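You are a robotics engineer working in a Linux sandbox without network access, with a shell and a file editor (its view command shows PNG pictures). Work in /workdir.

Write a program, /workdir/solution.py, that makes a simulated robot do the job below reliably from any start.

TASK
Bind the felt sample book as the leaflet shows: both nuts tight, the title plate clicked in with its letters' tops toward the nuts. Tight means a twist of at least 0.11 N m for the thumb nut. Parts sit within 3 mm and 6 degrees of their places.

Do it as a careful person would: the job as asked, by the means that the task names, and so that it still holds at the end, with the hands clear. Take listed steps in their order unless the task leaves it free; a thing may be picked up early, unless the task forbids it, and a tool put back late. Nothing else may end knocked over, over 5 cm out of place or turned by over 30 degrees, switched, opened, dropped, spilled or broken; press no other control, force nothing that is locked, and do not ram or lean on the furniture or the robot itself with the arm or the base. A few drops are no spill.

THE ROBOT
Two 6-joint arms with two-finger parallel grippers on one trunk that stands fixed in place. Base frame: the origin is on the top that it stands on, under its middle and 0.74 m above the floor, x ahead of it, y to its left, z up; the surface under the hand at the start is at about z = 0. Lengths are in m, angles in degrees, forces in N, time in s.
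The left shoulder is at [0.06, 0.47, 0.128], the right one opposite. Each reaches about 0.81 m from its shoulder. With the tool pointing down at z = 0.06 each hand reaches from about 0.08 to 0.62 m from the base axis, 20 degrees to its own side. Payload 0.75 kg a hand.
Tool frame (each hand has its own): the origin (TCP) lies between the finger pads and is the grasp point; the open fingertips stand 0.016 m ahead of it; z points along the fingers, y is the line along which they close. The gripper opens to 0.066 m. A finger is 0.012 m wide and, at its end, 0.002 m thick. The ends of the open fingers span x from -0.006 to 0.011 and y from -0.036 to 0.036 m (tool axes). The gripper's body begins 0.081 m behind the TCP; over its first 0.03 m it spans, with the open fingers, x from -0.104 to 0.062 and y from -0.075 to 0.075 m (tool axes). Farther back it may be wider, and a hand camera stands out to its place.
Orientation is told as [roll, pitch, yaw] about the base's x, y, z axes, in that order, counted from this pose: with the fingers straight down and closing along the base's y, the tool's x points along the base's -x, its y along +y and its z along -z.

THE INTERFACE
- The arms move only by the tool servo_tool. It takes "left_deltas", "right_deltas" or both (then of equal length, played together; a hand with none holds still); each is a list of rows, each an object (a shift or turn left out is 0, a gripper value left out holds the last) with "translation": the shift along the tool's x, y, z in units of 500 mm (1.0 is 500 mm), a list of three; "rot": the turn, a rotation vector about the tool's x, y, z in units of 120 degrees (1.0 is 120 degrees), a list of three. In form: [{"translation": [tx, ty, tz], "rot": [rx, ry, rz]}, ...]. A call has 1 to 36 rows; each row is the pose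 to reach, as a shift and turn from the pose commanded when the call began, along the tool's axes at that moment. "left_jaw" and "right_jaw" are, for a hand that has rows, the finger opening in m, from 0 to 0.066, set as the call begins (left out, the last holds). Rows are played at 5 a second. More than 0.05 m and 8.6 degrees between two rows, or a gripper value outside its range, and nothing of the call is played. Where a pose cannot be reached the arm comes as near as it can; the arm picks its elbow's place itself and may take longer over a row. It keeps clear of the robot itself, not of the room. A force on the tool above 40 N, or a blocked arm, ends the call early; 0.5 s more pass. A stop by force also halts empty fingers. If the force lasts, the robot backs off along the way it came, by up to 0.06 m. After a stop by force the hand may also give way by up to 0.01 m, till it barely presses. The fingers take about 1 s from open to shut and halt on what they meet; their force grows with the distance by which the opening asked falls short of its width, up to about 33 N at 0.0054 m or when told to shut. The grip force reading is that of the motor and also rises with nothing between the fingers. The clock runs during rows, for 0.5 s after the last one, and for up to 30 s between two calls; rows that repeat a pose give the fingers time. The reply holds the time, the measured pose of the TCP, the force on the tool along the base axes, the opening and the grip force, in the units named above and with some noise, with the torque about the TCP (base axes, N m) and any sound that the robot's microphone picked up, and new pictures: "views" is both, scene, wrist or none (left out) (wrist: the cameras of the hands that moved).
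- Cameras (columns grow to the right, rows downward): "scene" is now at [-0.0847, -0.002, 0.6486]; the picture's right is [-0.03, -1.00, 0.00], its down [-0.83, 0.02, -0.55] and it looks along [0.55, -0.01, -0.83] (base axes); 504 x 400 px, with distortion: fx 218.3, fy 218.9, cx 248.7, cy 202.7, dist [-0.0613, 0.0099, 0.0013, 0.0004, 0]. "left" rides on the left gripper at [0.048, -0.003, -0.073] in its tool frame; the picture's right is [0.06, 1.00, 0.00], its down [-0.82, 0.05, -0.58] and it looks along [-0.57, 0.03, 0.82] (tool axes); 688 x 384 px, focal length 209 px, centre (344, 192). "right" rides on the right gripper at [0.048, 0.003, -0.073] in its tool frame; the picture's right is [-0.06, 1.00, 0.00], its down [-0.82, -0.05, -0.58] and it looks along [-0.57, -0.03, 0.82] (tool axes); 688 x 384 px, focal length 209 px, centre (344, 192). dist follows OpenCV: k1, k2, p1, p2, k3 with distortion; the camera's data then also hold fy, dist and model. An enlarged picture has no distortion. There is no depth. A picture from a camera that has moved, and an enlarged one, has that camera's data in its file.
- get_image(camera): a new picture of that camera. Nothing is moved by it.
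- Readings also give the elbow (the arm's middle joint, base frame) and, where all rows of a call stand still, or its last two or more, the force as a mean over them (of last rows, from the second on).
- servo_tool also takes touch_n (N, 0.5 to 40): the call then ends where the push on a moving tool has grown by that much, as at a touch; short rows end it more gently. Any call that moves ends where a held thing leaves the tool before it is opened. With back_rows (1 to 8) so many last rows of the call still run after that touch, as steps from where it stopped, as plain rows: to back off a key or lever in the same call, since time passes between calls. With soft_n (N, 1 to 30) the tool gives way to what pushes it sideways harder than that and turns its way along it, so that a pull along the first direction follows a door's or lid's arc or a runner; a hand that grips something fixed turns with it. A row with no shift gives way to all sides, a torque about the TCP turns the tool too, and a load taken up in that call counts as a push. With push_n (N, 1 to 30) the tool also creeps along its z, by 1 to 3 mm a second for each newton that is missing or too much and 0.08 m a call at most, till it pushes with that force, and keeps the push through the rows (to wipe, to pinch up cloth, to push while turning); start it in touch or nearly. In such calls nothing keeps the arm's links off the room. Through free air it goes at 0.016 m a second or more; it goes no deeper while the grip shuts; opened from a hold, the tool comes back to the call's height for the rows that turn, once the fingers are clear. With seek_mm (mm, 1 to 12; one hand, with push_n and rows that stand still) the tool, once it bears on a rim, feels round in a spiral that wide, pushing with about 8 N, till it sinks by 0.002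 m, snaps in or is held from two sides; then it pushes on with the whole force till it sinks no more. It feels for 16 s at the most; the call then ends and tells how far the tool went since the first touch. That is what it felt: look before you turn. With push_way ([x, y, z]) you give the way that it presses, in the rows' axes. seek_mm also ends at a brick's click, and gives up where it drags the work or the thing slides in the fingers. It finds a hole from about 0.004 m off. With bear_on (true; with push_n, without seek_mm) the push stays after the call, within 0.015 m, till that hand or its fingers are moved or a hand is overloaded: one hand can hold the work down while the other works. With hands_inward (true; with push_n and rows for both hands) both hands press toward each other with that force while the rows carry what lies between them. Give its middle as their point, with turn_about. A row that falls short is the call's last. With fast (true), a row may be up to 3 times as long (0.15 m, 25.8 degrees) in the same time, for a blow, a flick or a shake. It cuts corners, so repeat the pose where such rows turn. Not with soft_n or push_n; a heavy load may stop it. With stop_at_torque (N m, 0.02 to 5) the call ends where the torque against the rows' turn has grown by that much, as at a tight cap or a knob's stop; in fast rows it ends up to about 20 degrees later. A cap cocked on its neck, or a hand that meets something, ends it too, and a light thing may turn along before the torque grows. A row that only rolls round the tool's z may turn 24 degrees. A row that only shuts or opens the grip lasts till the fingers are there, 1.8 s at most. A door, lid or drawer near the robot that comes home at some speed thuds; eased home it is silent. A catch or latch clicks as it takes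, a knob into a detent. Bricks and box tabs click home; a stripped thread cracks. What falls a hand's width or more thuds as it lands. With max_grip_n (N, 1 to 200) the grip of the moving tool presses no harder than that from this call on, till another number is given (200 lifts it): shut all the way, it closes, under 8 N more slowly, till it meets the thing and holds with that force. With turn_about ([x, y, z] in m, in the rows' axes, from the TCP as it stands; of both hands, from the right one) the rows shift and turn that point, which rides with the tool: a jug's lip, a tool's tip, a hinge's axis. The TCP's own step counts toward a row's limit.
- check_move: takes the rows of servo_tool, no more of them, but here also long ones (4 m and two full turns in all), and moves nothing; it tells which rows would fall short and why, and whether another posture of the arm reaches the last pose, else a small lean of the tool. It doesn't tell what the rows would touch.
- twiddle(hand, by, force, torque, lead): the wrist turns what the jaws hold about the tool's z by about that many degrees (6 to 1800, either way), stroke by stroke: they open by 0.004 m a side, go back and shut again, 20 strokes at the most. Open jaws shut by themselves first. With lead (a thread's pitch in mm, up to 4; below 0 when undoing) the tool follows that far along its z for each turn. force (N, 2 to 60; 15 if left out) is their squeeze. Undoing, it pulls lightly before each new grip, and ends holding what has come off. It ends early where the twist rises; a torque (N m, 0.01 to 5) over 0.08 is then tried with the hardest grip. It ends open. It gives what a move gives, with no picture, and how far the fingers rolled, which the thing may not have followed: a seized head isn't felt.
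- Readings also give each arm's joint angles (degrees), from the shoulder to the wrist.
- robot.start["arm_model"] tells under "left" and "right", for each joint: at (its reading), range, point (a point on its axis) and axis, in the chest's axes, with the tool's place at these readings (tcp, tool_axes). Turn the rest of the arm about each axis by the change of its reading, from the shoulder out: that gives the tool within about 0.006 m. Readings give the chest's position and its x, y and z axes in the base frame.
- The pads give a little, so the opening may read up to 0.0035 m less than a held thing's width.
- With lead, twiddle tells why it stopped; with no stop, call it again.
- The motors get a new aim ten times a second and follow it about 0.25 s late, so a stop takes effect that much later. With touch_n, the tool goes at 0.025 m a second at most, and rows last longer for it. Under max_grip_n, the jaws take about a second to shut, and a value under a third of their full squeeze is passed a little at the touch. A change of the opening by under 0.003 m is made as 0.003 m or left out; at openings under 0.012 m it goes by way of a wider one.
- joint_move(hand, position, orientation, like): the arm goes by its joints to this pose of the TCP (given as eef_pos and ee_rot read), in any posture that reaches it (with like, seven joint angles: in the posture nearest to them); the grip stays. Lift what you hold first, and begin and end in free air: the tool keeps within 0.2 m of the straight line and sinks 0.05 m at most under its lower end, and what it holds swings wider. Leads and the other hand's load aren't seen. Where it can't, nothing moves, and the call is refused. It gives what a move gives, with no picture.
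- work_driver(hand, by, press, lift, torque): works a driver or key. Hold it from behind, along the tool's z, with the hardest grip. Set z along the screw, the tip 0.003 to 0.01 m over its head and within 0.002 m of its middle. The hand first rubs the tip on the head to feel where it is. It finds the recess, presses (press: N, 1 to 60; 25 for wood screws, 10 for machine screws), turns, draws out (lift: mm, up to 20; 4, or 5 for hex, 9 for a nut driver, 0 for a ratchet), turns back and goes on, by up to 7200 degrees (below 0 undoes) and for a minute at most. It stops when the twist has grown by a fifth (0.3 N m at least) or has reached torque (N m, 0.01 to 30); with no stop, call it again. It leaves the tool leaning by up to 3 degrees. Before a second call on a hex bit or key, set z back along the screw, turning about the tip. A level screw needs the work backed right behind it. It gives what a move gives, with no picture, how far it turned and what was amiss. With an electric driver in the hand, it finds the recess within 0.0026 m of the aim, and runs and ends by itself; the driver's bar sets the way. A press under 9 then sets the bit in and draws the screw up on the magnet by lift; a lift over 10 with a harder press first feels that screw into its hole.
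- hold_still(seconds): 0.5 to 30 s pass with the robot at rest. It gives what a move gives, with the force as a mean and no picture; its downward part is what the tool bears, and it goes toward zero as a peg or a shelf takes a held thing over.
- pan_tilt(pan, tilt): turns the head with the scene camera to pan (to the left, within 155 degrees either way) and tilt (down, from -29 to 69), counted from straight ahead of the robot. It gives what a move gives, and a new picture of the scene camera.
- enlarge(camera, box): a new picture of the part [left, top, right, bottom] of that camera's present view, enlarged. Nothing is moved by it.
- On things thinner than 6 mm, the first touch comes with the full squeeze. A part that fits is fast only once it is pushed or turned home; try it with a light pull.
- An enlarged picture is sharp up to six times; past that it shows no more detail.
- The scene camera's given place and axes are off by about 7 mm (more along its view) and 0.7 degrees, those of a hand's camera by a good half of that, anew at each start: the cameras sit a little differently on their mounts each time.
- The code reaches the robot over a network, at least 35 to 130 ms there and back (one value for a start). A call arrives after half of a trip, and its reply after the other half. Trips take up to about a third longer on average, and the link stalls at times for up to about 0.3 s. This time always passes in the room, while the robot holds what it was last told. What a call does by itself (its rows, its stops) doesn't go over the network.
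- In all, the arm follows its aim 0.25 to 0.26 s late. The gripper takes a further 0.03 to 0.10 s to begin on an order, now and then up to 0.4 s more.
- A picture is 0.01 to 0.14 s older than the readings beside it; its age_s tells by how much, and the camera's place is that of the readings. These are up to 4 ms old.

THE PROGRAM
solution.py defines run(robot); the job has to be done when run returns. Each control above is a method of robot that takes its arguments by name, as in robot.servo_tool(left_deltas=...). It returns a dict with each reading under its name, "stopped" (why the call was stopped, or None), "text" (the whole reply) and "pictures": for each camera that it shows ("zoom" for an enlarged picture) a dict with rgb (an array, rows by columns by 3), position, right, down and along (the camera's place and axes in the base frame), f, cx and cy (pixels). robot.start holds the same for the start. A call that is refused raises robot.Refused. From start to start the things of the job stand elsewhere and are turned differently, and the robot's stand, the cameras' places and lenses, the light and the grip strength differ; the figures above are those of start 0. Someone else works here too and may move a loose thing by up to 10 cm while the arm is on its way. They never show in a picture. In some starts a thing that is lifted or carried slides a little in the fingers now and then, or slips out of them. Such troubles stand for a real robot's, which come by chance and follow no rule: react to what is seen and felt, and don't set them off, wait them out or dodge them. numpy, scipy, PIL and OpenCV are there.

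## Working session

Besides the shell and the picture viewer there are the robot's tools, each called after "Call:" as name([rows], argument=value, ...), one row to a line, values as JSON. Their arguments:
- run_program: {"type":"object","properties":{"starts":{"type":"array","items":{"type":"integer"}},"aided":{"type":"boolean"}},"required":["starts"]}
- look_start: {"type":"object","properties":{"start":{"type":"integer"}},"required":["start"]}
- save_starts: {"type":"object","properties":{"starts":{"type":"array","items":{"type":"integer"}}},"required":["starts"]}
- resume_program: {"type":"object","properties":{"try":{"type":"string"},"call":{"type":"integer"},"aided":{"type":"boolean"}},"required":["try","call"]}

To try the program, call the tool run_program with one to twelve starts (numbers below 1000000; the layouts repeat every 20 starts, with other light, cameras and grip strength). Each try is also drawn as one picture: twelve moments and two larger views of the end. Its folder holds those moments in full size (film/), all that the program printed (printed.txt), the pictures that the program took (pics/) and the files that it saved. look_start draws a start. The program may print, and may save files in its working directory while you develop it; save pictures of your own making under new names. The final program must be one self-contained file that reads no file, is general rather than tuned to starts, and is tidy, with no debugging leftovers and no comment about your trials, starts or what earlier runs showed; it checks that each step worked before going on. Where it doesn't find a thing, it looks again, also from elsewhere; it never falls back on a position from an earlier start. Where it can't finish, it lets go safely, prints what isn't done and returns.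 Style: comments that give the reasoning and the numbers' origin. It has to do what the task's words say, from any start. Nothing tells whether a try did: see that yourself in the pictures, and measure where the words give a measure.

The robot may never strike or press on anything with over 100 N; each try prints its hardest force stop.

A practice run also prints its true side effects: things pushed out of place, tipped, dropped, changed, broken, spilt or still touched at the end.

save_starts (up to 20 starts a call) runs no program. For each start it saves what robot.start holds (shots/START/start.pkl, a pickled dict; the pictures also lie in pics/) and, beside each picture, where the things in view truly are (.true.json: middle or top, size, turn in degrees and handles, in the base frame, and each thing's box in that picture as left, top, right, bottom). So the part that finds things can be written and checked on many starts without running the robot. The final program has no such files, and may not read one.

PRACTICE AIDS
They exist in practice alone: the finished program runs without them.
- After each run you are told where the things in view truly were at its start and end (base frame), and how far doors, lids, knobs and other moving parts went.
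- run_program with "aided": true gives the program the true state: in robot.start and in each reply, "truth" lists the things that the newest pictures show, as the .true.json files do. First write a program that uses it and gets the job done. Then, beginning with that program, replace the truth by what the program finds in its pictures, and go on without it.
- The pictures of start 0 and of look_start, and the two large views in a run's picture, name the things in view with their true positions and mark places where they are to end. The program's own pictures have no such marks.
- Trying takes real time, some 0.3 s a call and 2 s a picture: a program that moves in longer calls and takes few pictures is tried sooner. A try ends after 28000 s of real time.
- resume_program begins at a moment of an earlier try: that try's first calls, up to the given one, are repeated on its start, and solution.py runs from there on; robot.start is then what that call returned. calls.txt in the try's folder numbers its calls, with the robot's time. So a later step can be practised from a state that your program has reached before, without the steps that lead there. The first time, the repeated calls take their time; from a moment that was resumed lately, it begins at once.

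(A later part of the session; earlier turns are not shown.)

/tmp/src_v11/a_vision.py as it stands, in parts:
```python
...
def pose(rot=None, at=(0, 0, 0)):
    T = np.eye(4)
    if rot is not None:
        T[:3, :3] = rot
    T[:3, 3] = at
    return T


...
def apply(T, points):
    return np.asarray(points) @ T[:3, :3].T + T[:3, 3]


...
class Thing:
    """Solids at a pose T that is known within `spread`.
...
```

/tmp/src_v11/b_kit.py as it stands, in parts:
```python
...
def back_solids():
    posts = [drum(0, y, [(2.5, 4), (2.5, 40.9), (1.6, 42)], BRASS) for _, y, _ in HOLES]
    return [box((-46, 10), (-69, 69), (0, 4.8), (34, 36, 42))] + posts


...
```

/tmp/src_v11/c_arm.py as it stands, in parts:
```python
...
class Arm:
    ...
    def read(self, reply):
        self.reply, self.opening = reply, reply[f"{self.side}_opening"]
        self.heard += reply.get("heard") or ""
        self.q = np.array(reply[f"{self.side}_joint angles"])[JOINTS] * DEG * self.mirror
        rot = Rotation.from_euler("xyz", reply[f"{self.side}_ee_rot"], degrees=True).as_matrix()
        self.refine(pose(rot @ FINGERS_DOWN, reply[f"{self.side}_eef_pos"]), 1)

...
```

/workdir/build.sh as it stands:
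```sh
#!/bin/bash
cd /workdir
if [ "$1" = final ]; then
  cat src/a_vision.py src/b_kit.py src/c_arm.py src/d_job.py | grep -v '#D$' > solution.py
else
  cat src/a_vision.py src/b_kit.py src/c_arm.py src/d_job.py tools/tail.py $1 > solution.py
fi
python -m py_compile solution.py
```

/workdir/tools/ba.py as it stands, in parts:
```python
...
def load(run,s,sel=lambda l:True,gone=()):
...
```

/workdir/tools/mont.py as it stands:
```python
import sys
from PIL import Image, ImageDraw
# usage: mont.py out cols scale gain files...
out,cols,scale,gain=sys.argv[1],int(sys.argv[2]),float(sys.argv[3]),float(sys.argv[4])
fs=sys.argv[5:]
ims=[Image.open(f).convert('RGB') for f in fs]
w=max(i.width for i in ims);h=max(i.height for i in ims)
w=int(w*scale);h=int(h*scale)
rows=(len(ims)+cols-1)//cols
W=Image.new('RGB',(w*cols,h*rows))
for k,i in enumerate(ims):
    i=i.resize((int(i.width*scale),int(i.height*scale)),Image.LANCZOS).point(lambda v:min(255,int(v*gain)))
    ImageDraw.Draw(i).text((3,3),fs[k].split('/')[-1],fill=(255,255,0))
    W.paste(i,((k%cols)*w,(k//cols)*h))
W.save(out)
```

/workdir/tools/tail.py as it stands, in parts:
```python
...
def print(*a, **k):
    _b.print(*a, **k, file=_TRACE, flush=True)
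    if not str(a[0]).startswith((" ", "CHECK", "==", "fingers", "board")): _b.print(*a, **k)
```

View /tmp/m.png

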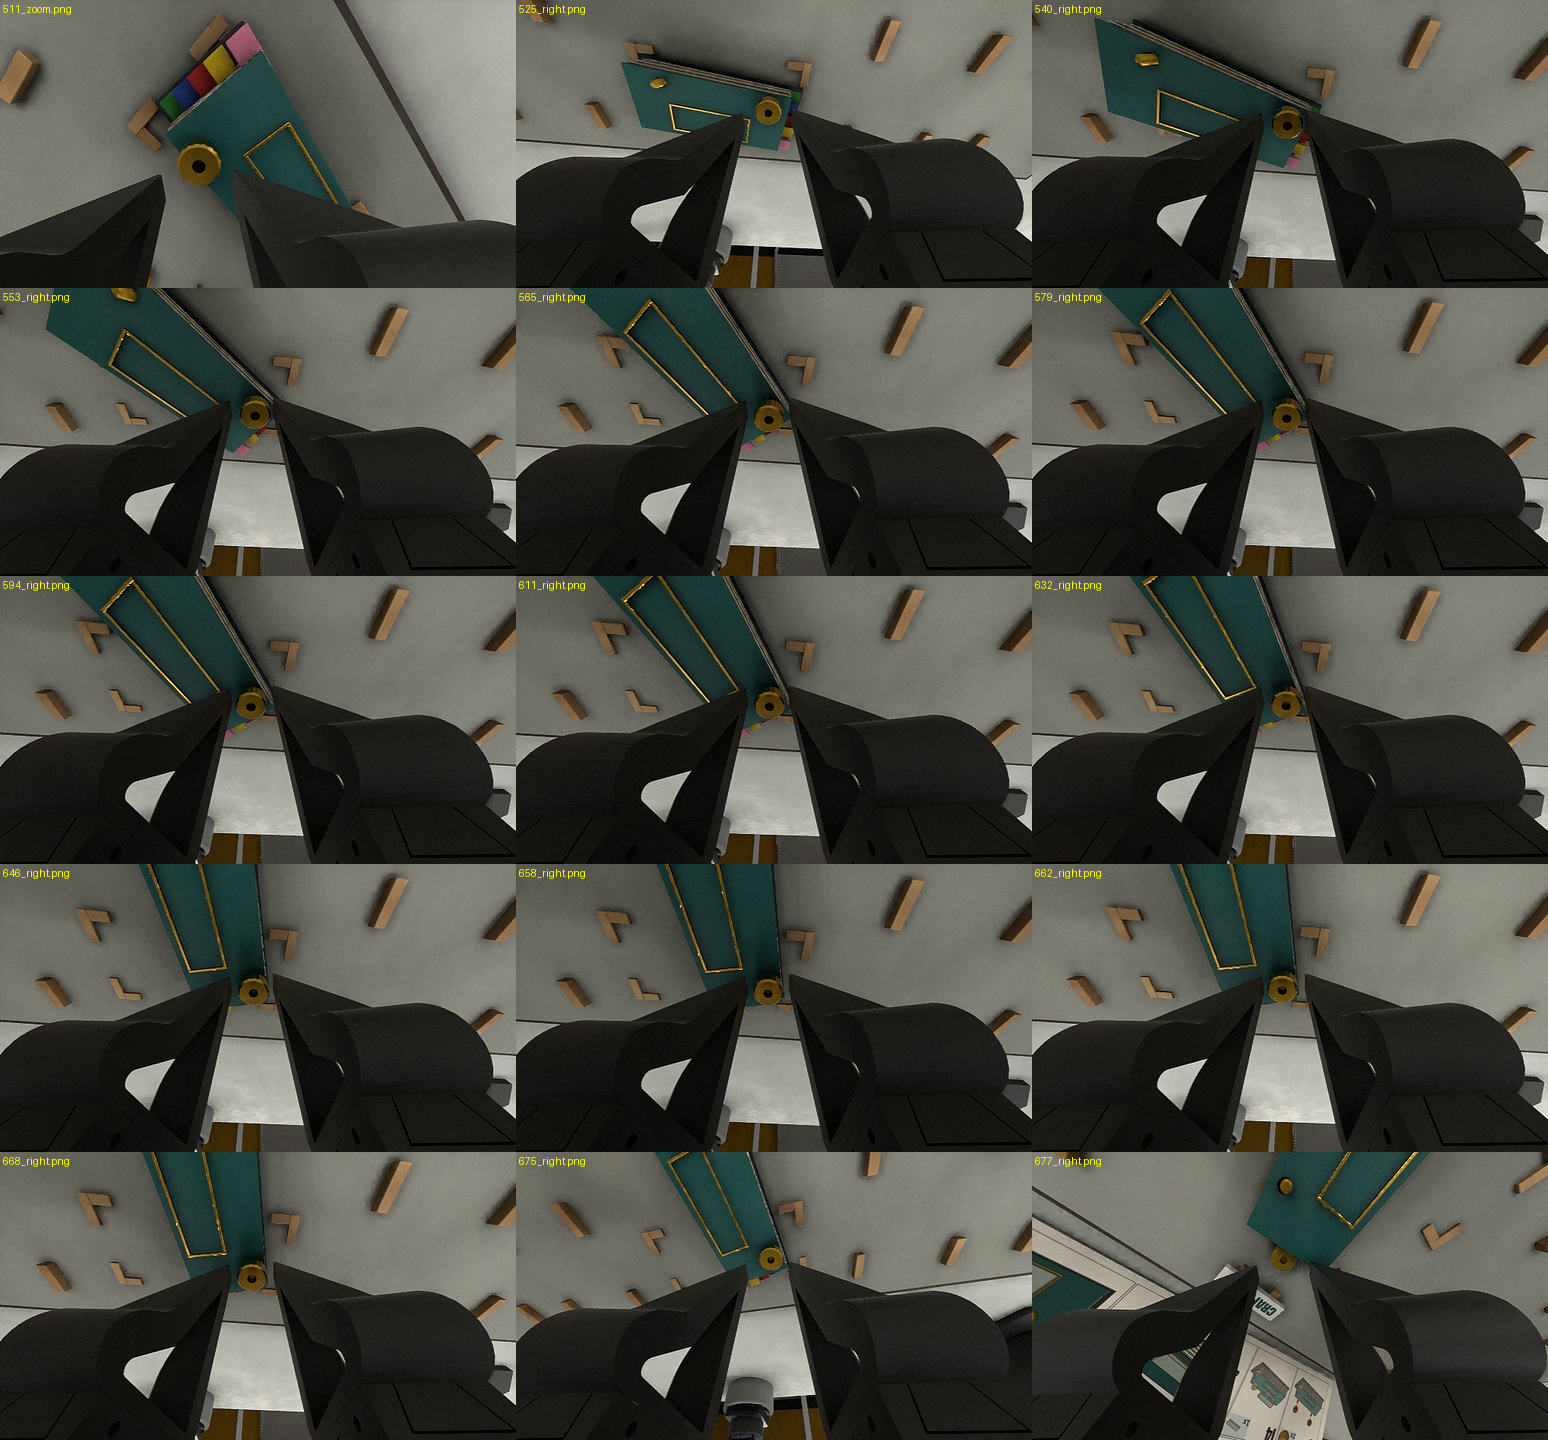

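```bash
cd /workdir && ./build.sh && echo built; grep -h "stroke nut" runs/056_start20[0-3]/trace.txt | head -50 | cut -c1-200
```

```text
built
   stroke nut -3.8 miss [ 0.49 -0.82  0.28] went [-1.05 -0.91 -1.2 ] 0.0157 [ 0.02 -0.03  0.    0.04  0.02  0.    0.01  0.02  0.03]
   stroke nut -4.7 miss [ 0.33  1.04 -0.95] went [ 0.36  0.5  -0.71] 0.0157 [ 0.05  0.01  0.01  0.04 -0.    0.    0.01  0.02  0.01]
   stroke nut -5.4 miss [-0.35  0.29 -0.55] went [-0.95  0.1  -0.61] 0.0157 [-0.   -0.03 -0.02 -0.02  0.02  0.02  0.    0.04  0.  ]
   stroke nut -5.9 miss [ 0.24  0.8  -1.26] went [ 0.09 -0.26 -0.5 ] 0.0157 [ 0.04  0.04  0.    0.02  0.05 -0.01 -0.    0.03 -0.01]
   stroke nut -6.7 miss [-0.02  0.09 -0.68] went [-1.57 -0.79 -0.53] 0.0157 [-0.01  0.02 -0.01 -0.    0.01  0.01  0.02  0.01  0.08]
   stroke nut -7.4 miss [ 0.05 -0.2  -0.78] went [-0.2  -2.71  0.11] 0.0157 [ 0.05  0.03  0.01  0.04 -0.04]
   stroke nut -7.9 miss [-0.29  1.08 -1.33] went [-0.45  0.8  -0.53] 0.0157 [0.02 0.04 0.03 0.03 0.06 0.   0.01 0.08 0.   0.01 0.04 0.06]
   stroke nut -8.8 miss [ 0.01  0.24 -0.32] went [-1.54 -0.97 -0.7 ] 0.0166 [ 0.01  0.01  0.01  0.02  0.01 -0.01  0.02  0.04  0.06]
   stroke nut -9.4 miss [0.41 0.34 0.19] went [ 0.58 -2.16 -0.11] 0.0166 [ 0.01 -0.    0.02  0.09  0.16  0.18]
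   stroke nut -9.5 miss [ 0.53  1.62 -0.27] went [ 1.58 -0.05 -0.52] 0.0157 [-0.    0.27]
   stroke nut -9.2 miss [-1.17 -0.61  1.17] went [0.2 0.1 0.1] 0.0163 [0.31]
   stroke nut -5.2 miss [ 0.38 -1.27  0.41] went [-1.18 -0.67 -0.82] 0.0157 [ 0.02  0.02  0.03 -0.01  0.02 -0.06  0.02  0.04  0.02]
   stroke nut -5.6 miss [1.29 0.47 0.54] went [ 0.56 -0.59 -0.79] 0.0157 [-0.02  0.03 -0.    0.04  0.    0.05  0.    0.02  0.03]
   stroke nut -6.0 miss [ 0.03  0.17 -0.06] went [-0.03 -0.32 -0.79] 0.0157 [ 0.01  0.02  0.01  0.01  0.02 -0.02  0.02  0.01  0.06]
   stroke nut -6.7 miss [ 0.24  0.02 -0.84] went [ 0.2  -0.01 -0.69] 0.0157 [ 0.01 -0.03  0.01 -0.   -0.04  0.03  0.03  0.    0.02]
   stroke nut -7.2 miss [-0.38 -0.82 -1.26] went [-0.44 -0.15 -0.6 ] 0.0157 [-0.02 -0.    0.03 -0.01  0.01  0.04  0.02 -0.02  0.01]
   stroke nut -7.7 miss [ 0.56 -0.56 -1.59] went [ 0.82 -0.64 -0.58] 0.0157 [-0.01  0.06 -0.01 -0.04  0.02  0.03  0.03  0.02  0.01]
   stroke nut -8.2 miss [-0.5  -0.52 -1.22] went [-1.04 -0.2  -0.59] 0.0157 [ 0.06 -0.03  0.01  0.03  0.01  0.   -0.01  0.01 -0.  ]
   stroke nut -8.8 miss [ 1.  -0.1 -1. ] went [ 0.52 -0.47 -0.79] 0.0157 [ 0.   -0.01  0.   -0.01 -0.    0.03  0.04 -0.02  0.1 ]
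   stroke nut -9.3 miss [ 0.16  0.03 -0.27] went [-0.57  0.07 -0.19] 0.0157 [0.11 0.12 0.23]
   stroke nut -9.3 miss [-1.76 -0.32 -0.41] went [ 0.12  0.02 -0.61] 0.0157 [0.16 0.04 0.13 0.23]
   stroke nut -4.6 miss [ 0.52  0.12 -0.28] went [ 0.33 -0.23 -0.91] 0.0156 [ 0.04  0.03  0.03  0.04  0.03 -0.01  0.02  0.04  0.03]
   stroke nut -4.9 miss [-1.57 -0.8  -2.41] went [-0.85  0.35 -0.63] 0.0156 [0.01 0.02 0.   0.01 0.04 0.04 0.02 0.01 0.03]
   stroke nut -5.4 miss [-1.93  0.38 -2.48] went [-1.59  1.   -0.68] 0.0156 [0.04 0.02 0.   0.03 0.02 0.06 0.06 0.06 0.06]
   stroke nut -5.9 miss [-0.42 -0.6  -2.26] went [-0.11 -0.31 -0.89] 0.0156 [0.02 0.08 0.03 0.03 0.03 0.04 0.04 0.05 0.04 0.07 0.04 0.01]
   stroke nut -6.8 miss [ 0.18  0.23 -0.18] went [ 1.05 -0.92 -0.58] 0.0167 [-0.    0.06  0.04  0.05  0.06  0.04  0.01  0.02  0.04]
   stroke nut -7.3 miss [-0.1   0.75 -0.41] went [ 0.77 -0.44 -0.54] 0.0167 [ 0.01  0.    0.04  0.06 -0.01  0.03  0.08  0.04  0.05  0.01  0.01 -0.01]
   stroke nut -8.0 miss [0.16 0.74 0.33] went [ 2.57  1.05 -0.06] 0.0158 [0.01 0.02 0.02 0.08 0.01 0.08 0.04 0.03 0.03]
   stroke nut -8.4 miss [-0.09 -0.59  0.35] went [ 2.7   0.12 -0.44] 0.0158 [0.06 0.04 0.01 0.04 0.   0.03]
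   stroke nut -8.9 miss [-0.89 -0.37  0.59] went [-0.09 -0.24 -0.4 ] 0.0156 [0.08 0.02 0.04 0.09 0.   0.06 0.05 0.   0.01 0.1  0.12 0.06 0.16 0.16 0.22]
   stroke nut -8.9 miss [-0.41 -0.07  0.32] went [-0.59  1.47 -0.52] 0.0158 [-0.04  0.32]
   stroke nut -9.0 miss [ 0.56 -0.52  0.74] went [-0.5   0.33  0.01] 0.0165 [0.27]
   stroke nut -2.6 miss [ 0.26 -0.23 -0.32] went [ 0.75  2.52 -0.71] 0.0156 [0.02 0.01 0.01 0.02 0.04 0.   0.03 0.03]
   stroke nut -3.5 miss [-0.68 -1.6  -2.2 ] went [ 1.06  0.89 -0.91] 0.0156 [0.03 0.03 0.03 0.01 0.   0.02 0.06 0.06 0.01]
   stroke nut -4.0 miss [-0.19 -0.05 -2.62] went [ 0.46  2.71 -0.3 ] 0.0156 [0.07 0.02 0.06 0.06 0.04 0.06 0.02]
   stroke nut -4.3 miss [ 0.62 -0.92 -1.86] went [ 1.81  0.35 -1.19] 0.0156 [ 0.03  0.04  0.1   0.1   0.05  0.05  0.07  0.04  0.03  0.04 -0.01  0.06  0.02  0.02  0.04]
   stroke nut -4.9 miss [ 0.64  0.01 -2.86] went [ 2.66  2.97 -1.  ] 0.0158 [0.06 0.01 0.05 0.03 0.01]
   stroke nut -5.6 miss [-0.13  0.34 -1.87] went [-1.15  3.32 -0.39] 0.0156 [0.02 0.04 0.07 0.03]
   stroke nut -5.5 miss [ 0.24 -1.08 -0.96] went [ 0.7   0.43 -0.89] 0.0167 [ 0.01  0.04  0.02  0.01  0.02  0.04  0.03 -0.02 -0.02]
   stroke nut -6.1 miss [-1.14 -0.07 -0.58] went [-1.38  2.6  -0.39] 0.0156 [0.01 0.01 0.06]
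   stroke nut -6.2 miss [0.39 0.67 0.21] went [-0.92  3.51 -0.5 ] 0.0156 [0.03 0.01 0.04 0.01]
   stroke nut -6.4 miss [ 0.51 -0.82  0.49] went [ 0.96  2.78 -0.7 ] 0.0156 [ 0.03  0.03 -0.    0.01 -0.  ]
   stroke nut -6.7 miss [-0.62 -1.39  0.34] went [ 0.54  0.74 -1.19] 0.0156 [ 0.03  0.01  0.02  0.04 -0.02  0.02  0.02  0.01 -0.02]
   stroke nut -7.4 miss [ 0.66 -0.02  1.34] went [ 0.26  2.89 -0.5 ] 0.0156 [ 0.01  0.04 -0.01 -0.01  0.07]
   stroke nut -7.6 miss [0.24 0.07 1.39] went [-1.17  0.24 -0.2 ] 0.0156 [0.11 0.13 0.13 0.19]
   stroke nut -7.7 miss [1.09 1.51 1.26] went [ 0.09  0.08 -0.1 ] 0.0165 [0.21]
   stroke nut -4.5 miss [-0.99  0.11  1.53] went [-1.77 -0.06 -0.77] 0.0157 [-0.    0.05  0.02  0.02  0.06 -0.02  0.04  0.   -0.01]
   stroke nut -4.1 miss [ 0.6  -0.69  0.84] went [-0.62 -0.19 -0.4 ] 0.0157 [ 0.05  0.03 -0.05 -0.01  0.   -0.   -0.01 -0.04  0.01]
   stroke nut -4.9 miss [-0.37 -0.49 -0.85] went [-1.08  0.76 -0.51] 0.0157 [-0.04  0.05 -0.   -0.04  0.01 -0.05  0.01  0.01 -0.01]
   stroke nut -5.5 miss [-0.17  0.04 -1.29] went [-0.51 -0.09 -0.32] 0.0157 [ 0.05  0.    0.03  0.    0.03  0.03 -0.01 -0.02 -0.03]
```

Call:
run_program(starts=[217])

```text
start 217: the program ran to its end; ended at 911 s after 734 calls; force stops 0; side effects: none; picture: runs/058_start217/film.png
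truly, at the start (base frame, m): green sample leaf middle [0.275, 0.114, 0.022], turned -90.0 degrees; spacer strip middle [0.275, 0.275, 0.022], turned -90.0 degrees; blue sample leaf middle [0.455, -0.236, 0.022], turned -90.0 degrees; spacer strip middle [0.365, 0.275, 0.022], turned -90.0 degrees; red sample leaf middle [0.455, 0.114, 0.022], turned -90.0 degrees; spacer strip middle [0.455, 0.275, 0.022], turned -90.0 degrees; yellow sample leaf middle [0.275, -0.236, 0.022], turned -90.0 degrees; spacer strip middle [0.275, -0.395, 0.022], turned -90.0 degrees; pink sample leaf middle [0.365, 0.114, 0.022], turned -90.0 degrees; spacer strip middle [0.365, -0.395, 0.022], turned -90.0 degrees; front cover middle [0.365, -0.231, 0.023], turned -90.0 degrees; thumb nut middle [0.432, -0.141, 0.019], turned 155.0 degrees; thumb nut middle [0.422, -0.062, 0.019], turned 122.0 degrees; title plate middle [0.465, -0.06, 0.023], turned -90.0 degrees; back cover middle [0.305, -0.06, 0.033], turned -90.0 degrees; sample book kit board middle [0.365, -0.06, 0.01], turned -90.0 degrees
truly, at the end (base frame, m): green sample leaf middle [0.304, -0.062, 0.019], turned -90.0 degrees; spacer strip middle [0.322, -0.06, 0.02], turned -90.0 degrees; blue sample leaf middle [0.304, -0.062, 0.024], turned -90.0 degrees; spacer strip middle [0.322, -0.06, 0.025], turned -90.0 degrees; red sample leaf middle [0.304, -0.061, 0.029], turned -90.0 degrees; spacer strip middle [0.322, -0.06, 0.03], turned -90.0 degrees; yellow sample leaf middle [0.304, -0.063, 0.034], turned -90.0 degrees; spacer strip middle [0.322, -0.061, 0.035], turned -90.0 degrees; pink sample leaf middle [0.304, -0.063, 0.039], turned -90.0 degrees; spacer strip middle [0.322, -0.061, 0.04], turned -90.0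 degrees; front cover middle [0.304, -0.057, 0.044], turned -90.0 degrees; thumb nut middle [0.322, -0.101, 0.051], turned 131.0 degrees; thumb nut middle [0.322, -0.021, 0.051], turned 97.0 degrees; title plate middle [0.295, -0.057, 0.048], turned -91.0 degrees; back cover middle [0.304, -0.061, 0.033], turned -90.0 degrees; sample book kit board middle [0.365, -0.06, 0.01], turned -90.0 degrees
The book is bound.
real 983 cpu 46
```

```bash
cd /workdir && cat > solution.py <<'EOF'
import numpy as np
def run(robot):
    s=robot.start
    print({k:v for k,v in s.items() if k.startswith('right')})
    r=robot.get_image(camera='right')
    for t in r['truth']:
        print(t)
    robot.get_image(camera='left')
    robot.enlarge(camera='scene',box=[200,150,340,260])
EOF
grep CHECKPOINT runs/058_start217/trace.txt | tail -7; grep -n "friction\|stroke\|dry" runs/058_start217/trace.txt | cut -c1-220 | head -20
```

```text
CHECKPOINT 330 spacer 5
CHECKPOINT 349 front cover
CHECKPOINT 366 nut on
CHECKPOINT 506 thumb nut
CHECKPOINT 542 nut on
CHECKPOINT 699 thumb nut
CHECKPOINT 733 title plate
251:   friction [ 0.03  0.02 -0.02 -0.01 -0.01  0.01] [-0.32 -0.32  0.08  0.13 -0.14  0.02]
253:   stroke nut -4.8 miss [ 0.58 -0.23  0.41] went [ 0.91 -1.14 -0.68] 0.016 [ 0.04  0.03  0.01  0.01  0.03 -0.02 -0.03  0.02  0.05]
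255:   stroke nut -5.1 miss [-0.37  1.37 -0.  ] went [ 0.76  0.12 -0.7 ] 0.0158 [ 0.03 -0.   -0.03 -0.02 -0.01  0.06 -0.02 -0.04  0.05]
257:   stroke nut -5.7 miss [ 0.37  0.39 -0.7 ] went [ 0.88 -0.3  -0.5 ] 0.0158 [ 0.04  0.01 -0.03 -0.03 -0.03 -0.   -0.01  0.02  0.02]
259:   stroke nut -6.3 miss [-0.36 -0.06 -1.11] went [ 0.13 -0.43 -0.69] 0.0158 [ 0.05 -0.02 -0.03  0.02 -0.02 -0.01  0.02 -0.   -0.02]
261:   stroke nut -7.0 miss [ 0.49  0.66 -1.53] went [ 1.2  -0.81 -0.6 ] 0.0159 [ 0.02  0.02 -0.04  0.03 -0.01 -0.   -0.   -0.02  0.02]
263:   stroke nut -7.6 miss [-0.05  0.17 -1.78] went [ 0.54 -0.32 -0.69] 0.0158 [ 0.06 -0.03  0.01 -0.02 -0.    0.03 -0.01  0.03  0.02]
265:   stroke nut -8.5 miss [-0.34 -0.34 -1.36] went [-0.1   0.06 -0.59] 0.0158 [ 0.03  0.04  0.01  0.   -0.01  0.01  0.02  0.01  0.01]
267:   stroke nut -9.1 miss [ 0.36  0.35 -0.86] went [ 1.05 -0.6  -0.6 ] 0.0158 [ 0.05  0.02  0.04  0.05 -0.05  0.02  0.01  0.03  0.07]
269:   stroke nut -9.5 miss [-0.44  0.17 -0.15] went [-0.3  -0.12 -0.09] 0.0158 [0.16 0.21]
271:   stroke nut -9.6 miss [-1.71  0.04 -0.14] went [ 0.41  0.26 -0.5 ] 0.0159 [0.01 0.25]
293:   friction [-0.    0.02  0.01 -0.01  0.   -0.01] [-0.34 -0.24  0.08  0.14 -0.13  0.01]
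295:   stroke nut -5.0 miss [0.97 0.46 0.44] went [2.91 1.02 0.38] 0.0164 [ 0.01  0.02  0.02  0.   -0.    0.02]
297:   stroke nut -5.0 miss [-1.56  0.18  0.22] went [-2.76  0.22 -0.69] 0.0166 [0.02 0.05 0.01 0.03 0.05 0.04]
299:   stroke nut -5.3 miss [ 1.24  1.09 -0.74] went [ 1.52 -1.03 -0.3 ] 0.0169 [-0.01  0.01  0.03  0.02  0.04 -0.01 -0.01 -0.   -0.01]
301:   stroke nut -6.3 miss [-0.09 -0.91 -2.64] went [-0.58 -0.59 -0.78] 0.0169 [-0.02 -0.01  0.    0.04 -0.    0.01 -0.03  0.05  0.04]
303:   stroke nut -6.7 miss [ 0.05  0.03 -2.94] went [-0.25  0.11 -0.88] 0.0169 [ 0.03  0.04  0.04  0.04  0.01 -0.01  0.03  0.03  0.01]
305:   stroke nut -7.1 miss [-0.26 -0.34 -2.28] went [ 0.5  0.5 -0.6] 0.0168 [-0.01  0.05  0.04  0.04  0.05  0.08  0.04 -0.01 -0.01  0.06 -0.02  0.01]
307:   stroke nut -7.9 miss [ 0.32  0.89 -0.78] went [ 0.71 -0.72 -1.08] 0.0159 [ 0.01  0.03  0.01  0.07  0.02 -0.    0.01  0.01  0.03]
309:   stroke nut -8.4 miss [-1.1  -1.    0.22] went [-0.74  0.15 -0.7 ] 0.0158 [-0.    0.    0.04  0.03  0.01  0.04  0.04  0.02  0.  ]
```

Call:
resume_program(try="057_start217", call=477, aided=true)

```text
start 217: the program ran to its end; ended at 628 s after 3 calls; force stops 0; side effects: none; picture: runs/059_start217/film.png
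truly, at the start (base frame, m): green sample leaf middle [0.275, 0.114, 0.022], turned -90.0 degrees; spacer strip middle [0.275, 0.275, 0.022], turned -90.0 degrees; blue sample leaf middle [0.455, -0.236, 0.022], turned -90.0 degrees; spacer strip middle [0.365, 0.275, 0.022], turned -90.0 degrees; red sample leaf middle [0.455, 0.114, 0.022], turned -90.0 degrees; spacer strip middle [0.455, 0.275, 0.022], turned -90.0 degrees; yellow sample leaf middle [0.275, -0.236, 0.022], turned -90.0 degrees; spacer strip middle [0.275, -0.395, 0.022], turned -90.0 degrees; pink sample leaf middle [0.365, 0.114, 0.022], turned -90.0 degrees; spacer strip middle [0.365, -0.395, 0.022], turned -90.0 degrees; front cover middle [0.365, -0.231, 0.023], turned -90.0 degrees; thumb nut middle [0.432, -0.141, 0.019], turned 155.0 degrees; thumb nut middle [0.422, -0.062, 0.019], turned 122.0 degrees; title plate middle [0.465, -0.06, 0.023], turned -90.0 degrees; back cover middle [0.305, -0.06, 0.033], turned -90.0 degrees; sample book kit board middle [0.365, -0.06, 0.01], turned -90.0 degrees
truly, at the end (base frame, m): green sample leaf middle [0.298, -0.062, 0.021], turned -96.0 degrees; spacer strip middle [0.316, -0.063, 0.022], turned -96.0 degrees; blue sample leaf middle [0.299, -0.062, 0.026], turned -96.0 degrees; spacer strip middle [0.317, -0.063, 0.027], turned -96.0 degrees; red sample leaf middle [0.298, -0.062, 0.031], turned -96.0 degrees; spacer strip middle [0.316, -0.062, 0.031], turned -96.0 degrees; yellow sample leaf middle [0.299, -0.062, 0.035], turned -96.0 degrees; spacer strip middle [0.317, -0.063, 0.036], turned -96.0 degrees; pink sample leaf middle [0.298, -0.062, 0.04], turned -96.0 degrees; spacer strip middle [0.316, -0.062, 0.041], turned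 -96.0 degrees; front cover middle [0.299, -0.056, 0.045], turned -96.0 degrees; thumb nut middle [0.313, -0.102, 0.058], turned 162.0 degrees; title plate middle [0.465, -0.06, 0.023], turned -90.0 degrees; back cover middle [0.299, -0.061, 0.035], turned -96.0 degrees; sample book kit board middle [0.365, -0.06, 0.01], turned -90.0 degrees; leaflet middle [0.626, -0.068, 0.133], turned -88.0 degrees
right_joint angles': [55.2, 21.5, 0.0, 90.9, 1.3, 67.1, -135.1], 'right_elbow': [0.154, -0.3339, 0.3851], "right joints allow a turn about the tool's z of": [310.0, -40.0]}
{'name': 'green sample leaf', 'centre': [0.298, -0.062, 0.021], 'size': [0.133, 0.052, 0.005], 'yaw': -96.0, 'tilt': 1, 'foot_top_z': [0.017, 0.025]}
{'name': 'spacer strip', 'centre': [0.316, -0.063, 0.022], 'size': [0.114, 0.016, 0.003], 'yaw': -96.0, 'tilt': 1, 'foot_top_z': [0.019, 0.025]}
{'name': 'blue sample leaf', 'centre': [0.299, -0.062, 0.026], 'size': [0.133, 0.052, 0.005], 'yaw': -96.0, 'tilt': 1, 'foot_top_z': [0.022, 0.03]}
{'name': 'spacer strip', 'centre': [0.317, -0.063, 0.027], 'size': [0.114, 0.016, 0.003], 'yaw': -96.0, 'tilt': 1, 'foot_top_z': [0.024, 0.029]}
{'name': 'red sample leaf', 'centre': [0.298, -0.062, 0.031], 'size': [0.133, 0.052, 0.005], 'yaw': -96.0, 'tilt': 1, 'foot_top_z': [0.027, 0.034]}
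{'name': 'spacer strip', 'centre': [0.316, -0.062, 0.031], 'size': [0.114, 0.016, 0.003], 'yaw': -96.0, 'tilt': 1, 'foot_top_z': [0.029, 0.034]}
{'name': 'yellow sample leaf', 'centre': [0.299, -0.062, 0.035], 'size': [0.133, 0.052, 0.005], 'yaw': -96.0, 'tilt': 1, 'foot_top_z': [0.032, 0.039]}
{'name': 'spacer strip', 'centre': [0.317, -0.063, 0.036], 'size': [0.114, 0.016, 0.003], 'yaw': -96.0, 'tilt': 1, 'foot_top_z': [0.034, 0.039]}
{'name': 'pink sample leaf', 'centre': [0.298, -0.062, 0.04], 'size': [0.133, 0.052, 0.005], 'yaw': -96.0, 'tilt': 1, 'foot_top_z': [0.036, 0.044]}
{'name': 'spacer strip', 'centre': [0.316, -0.062, 0.041], 'size': [0.114, 0.016, 0.003], 'yaw': -96.0, 'tilt': 1, 'foot_top_z': [0.038, 0.044]}
{'name': 'front cover', 'centre': [0.299, -0.056, 0.045], 'size': [0.122, 0.052, 0.005], 'yaw': -96.0, 'tilt': 1, 'foot_top_z': [0.041, 0.049]}
{'name': 'thumb nut', 'centre': [0.313, -0.102, 0.058], 'size': [0.018, 0.018, 0.013], 'yaw': 162.0, 'tilt': 1, 'foot_top_z': [0.051, 0.065]}
{'name': 'thumb nut', 'centre': [0.422, -0.062, 0.019], 'size': [0.018, 0.018, 0.013], 'yaw': 122.0, 'tilt': 0, 'foot_top_z': [0.012, 0.025]}
{'name': 'title plate', 'centre': [0.465, -0.06, 0.023], 'size': [0.06, 0.02, 0.006], 'yaw': -90.0, 'tilt': 0, 'foot_top_z': [0.02, 0.026]}
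{'name': 'back cover', 'centre': [0.299, -0.061, 0.035], 'size': [0.138, 0.056, 0.042], 'yaw': -96.0, 'tilt': 1, 'foot_top_z': [0.012, 0.057]}
{'name': 'sample book kit board', 'centre': [0.365, -0.06, 0.01], 'size': [0.83, 0.28, 0.02], 'yaw': -90.0, 'tilt': 0, 'foot_top_z': [0.0, 0.02]}
```

```bash
cd /workdir/runs/057_start217/pics && python ../../../tools/mont.py /tmp/m.png 2 1.1 1.7 493_zoom.png 500_zoom.png 502_zoom.png 508_zoom.png 511_zoom.png 513_right.png; awk '$1>=444 && $1<=466' ../calls.txt | tr '\n' ';'
```

```text
444 588.4 s servo_tool;445 588.5 s enlarge;446 591.6 s servo_tool;447 591.7 s get_image;448 593.5 s servo_tool;449 594.7 s servo_tool;450 595.7 s servo_tool;451 598.3 s servo_tool;452 598.5 s enlarge;453 600.0 s servo_tool;454 600.1 s enlarge;455 601.9 s servo_tool;456 603.0 s servo_tool;457 604.2 s servo_tool;458 605.4 s servo_tool;459 606.6 s servo_tool;460 606.7 s enlarge;461 608.8 s servo_tool;462 610.2 s servo_tool;463 610.2 s enlarge;464 615.9 s servo_tool;465 616.0 s get_image;466 617.2 s servo_tool;
```

View /tmp/m.png

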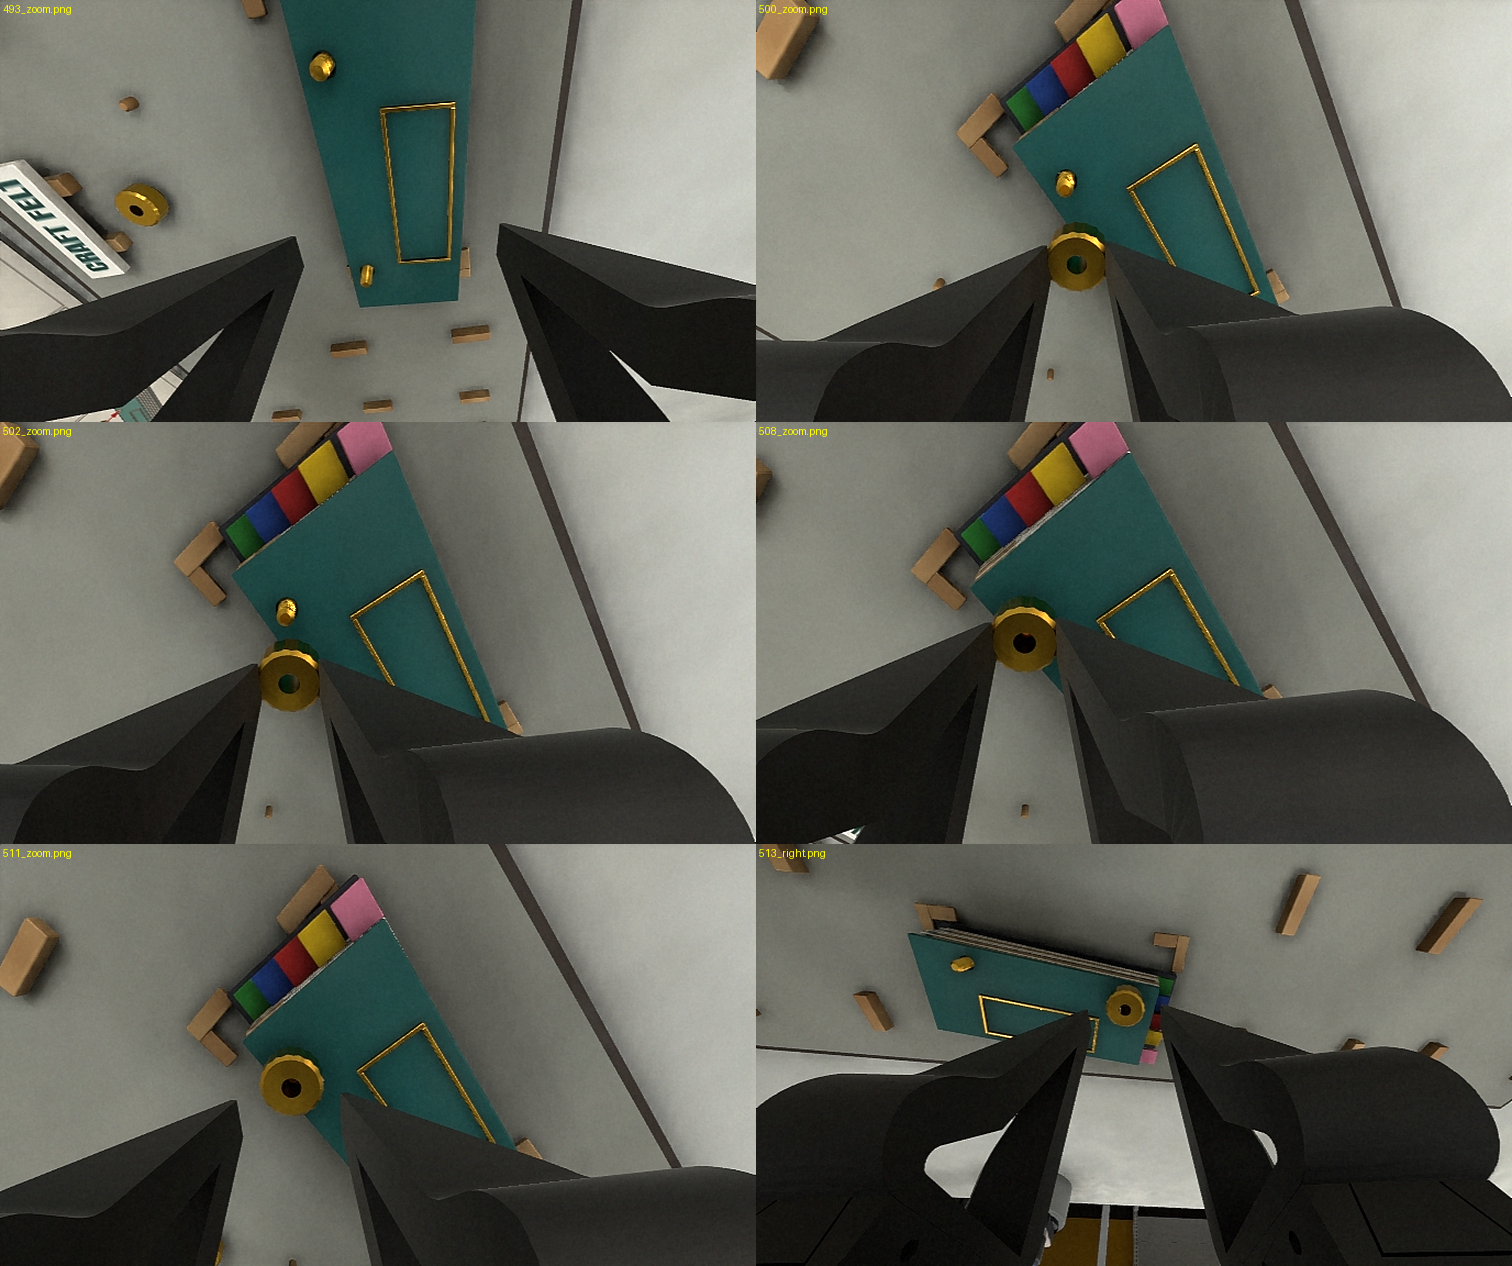

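```bash
cd /workdir/runs/057_start217/pics && python ../../../tools/mont.py /tmp/m.png 4 0.58 1.7 286_zoom.png 307_zoom.png 310_zoom.png 322_zoom.png 325_zoom.png 337_zoom.png 345_zoom.png 354_zoom.png 363_zoom.png 372_zoom.png 388_zoom.png 396_zoom.png 403_zoom.png 412_zoom.png 420_zoom.png 430_zoom.png 441_zoom.png 448_zoom.png 456_zoom.png 466_zoom.png 471_zoom.png 480_zoom.png 487_zoom.png 493_zoom.png
```

```text
(no output)
```

View /tmp/m.png

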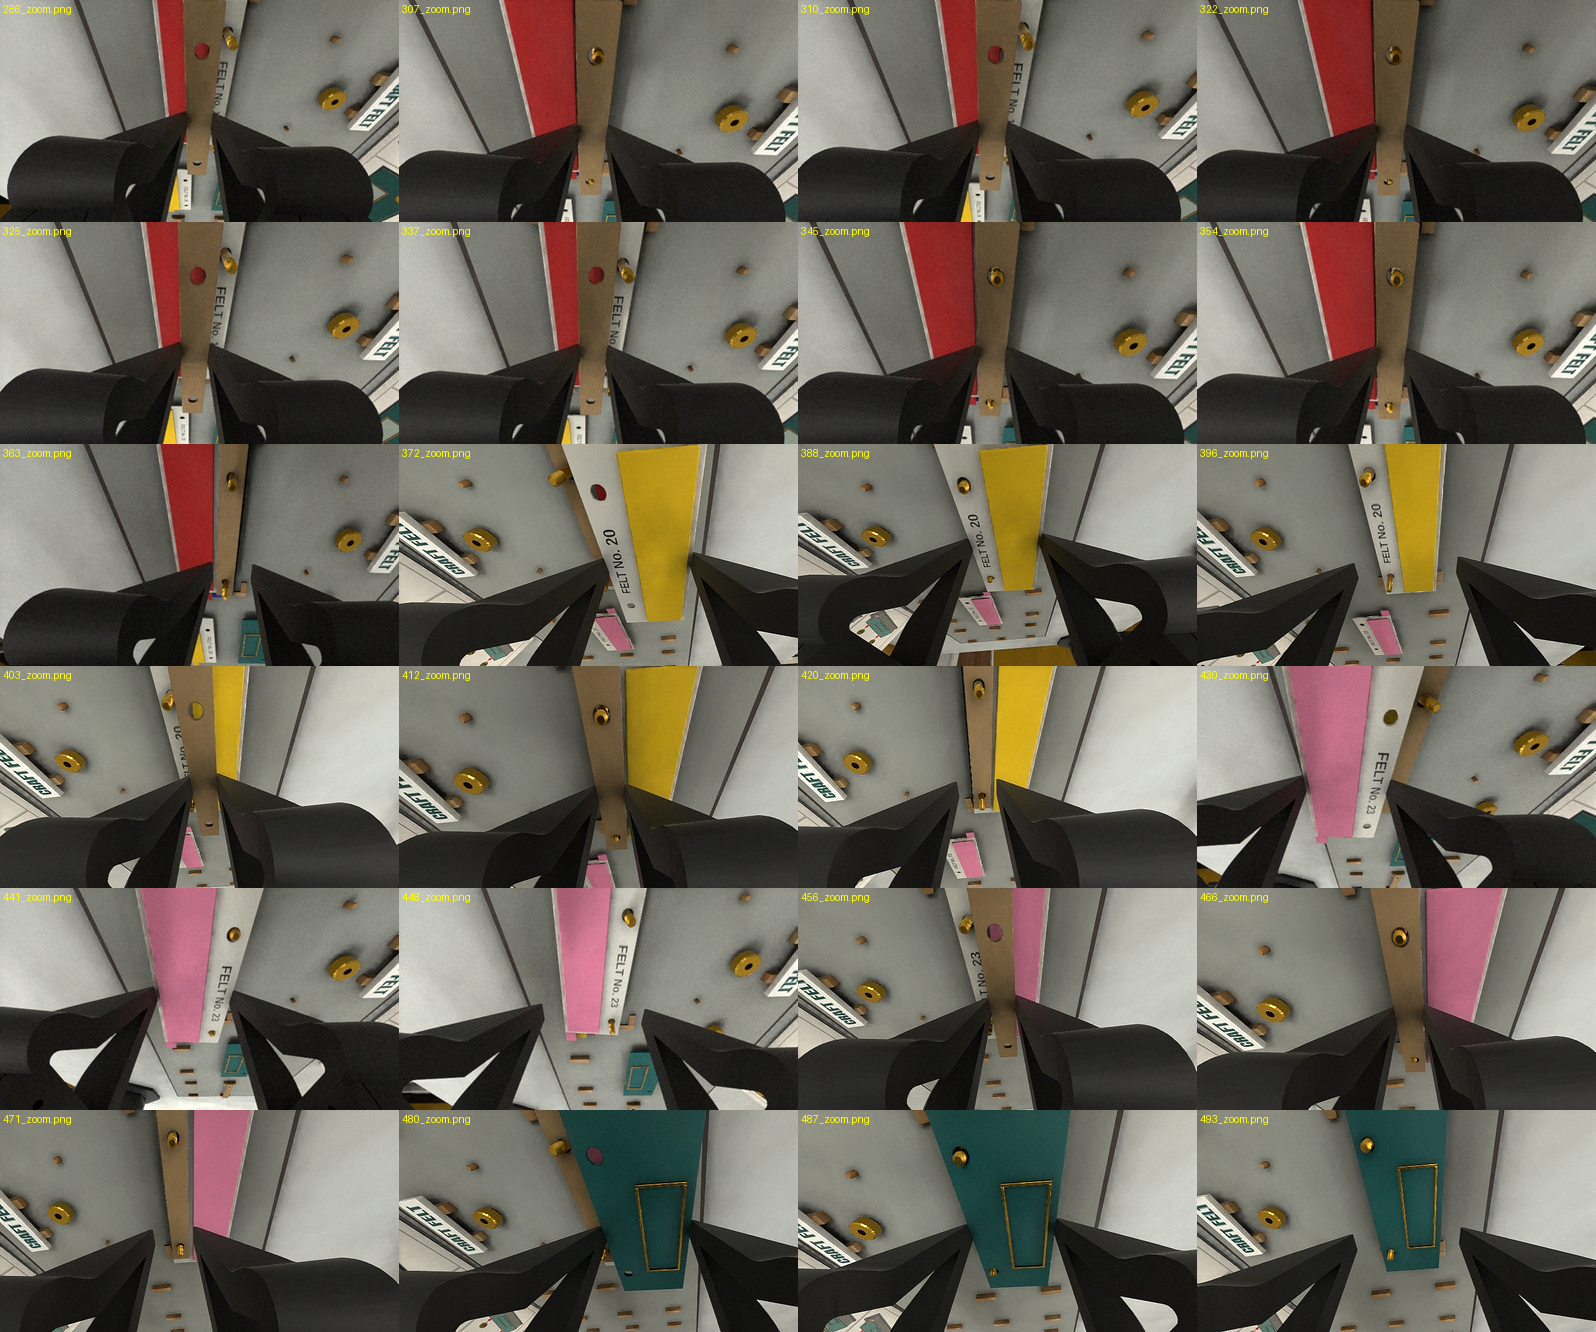

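```bash
cd /workdir && ./build.sh && cat > tools/nest.py <<'EOF'
import pickle,glob,sys,re,numpy as np
np.set_printoptions(suppress=True,precision=1,linewidth=220)
exec(''.join(open(f'/workdir/src/{n}.py').read() for n in ('a_vision','b_kit')))
shape=Thing('',back_solids(),np.eye(4)).shape()
for d in sorted(sum([glob.glob(f'/workdir/runs/{p}_*') for p in sys.argv[1:]],[])):
    try: L=pickle.load(open(d+'/log.pkl','rb'))['looks']
    except Exception as e: continue
    cps=[(int(m[1]),m[2]) for m in re.finditer(r'CHECKPOINT (\d+) (.*)',open(d+'/trace.txt').read())]
    off=[]
    for l in L:
        t=l['things']
        if 'back cover' not in t: continue
        nest=t['board']@pose(at=(-.042,0,.012))
        off.append((l['call'],np.abs(apply(t['back cover'],shape)-apply(nest,shape)).max()*1e3))
    off=np.array(off)
    at=[off[off[:,0]<=c][-1,1] for c,_ in cps if (off[:,0]<=c).any()]
    mx=off[off[:,0]>([c for c,n in cps if n=='front cover']+[1e9])[0]]
    print(d[-12:],np.array(at),'after cover max %.1f'%(mx[:,1].max() if len(mx) else -1))
EOF
python tools/nest.py 04* 05*  2>&1 | tail -60
```

```text
Traceback (most recent call last):
  File "/workdir/tools/nest.py", line 8, in <module>
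    cps=[(int(m[1]),m[2]) for m in re.finditer(r'CHECKPOINT (\d+) (.*)',open(d+'/trace.txt').read())]
                                                                        ~~~~^^^^^^^^^^^^^^^^
FileNotFoundError: [Errno 2] No such file or directory: '/workdir/runs/040_start36/trace.txt'
```

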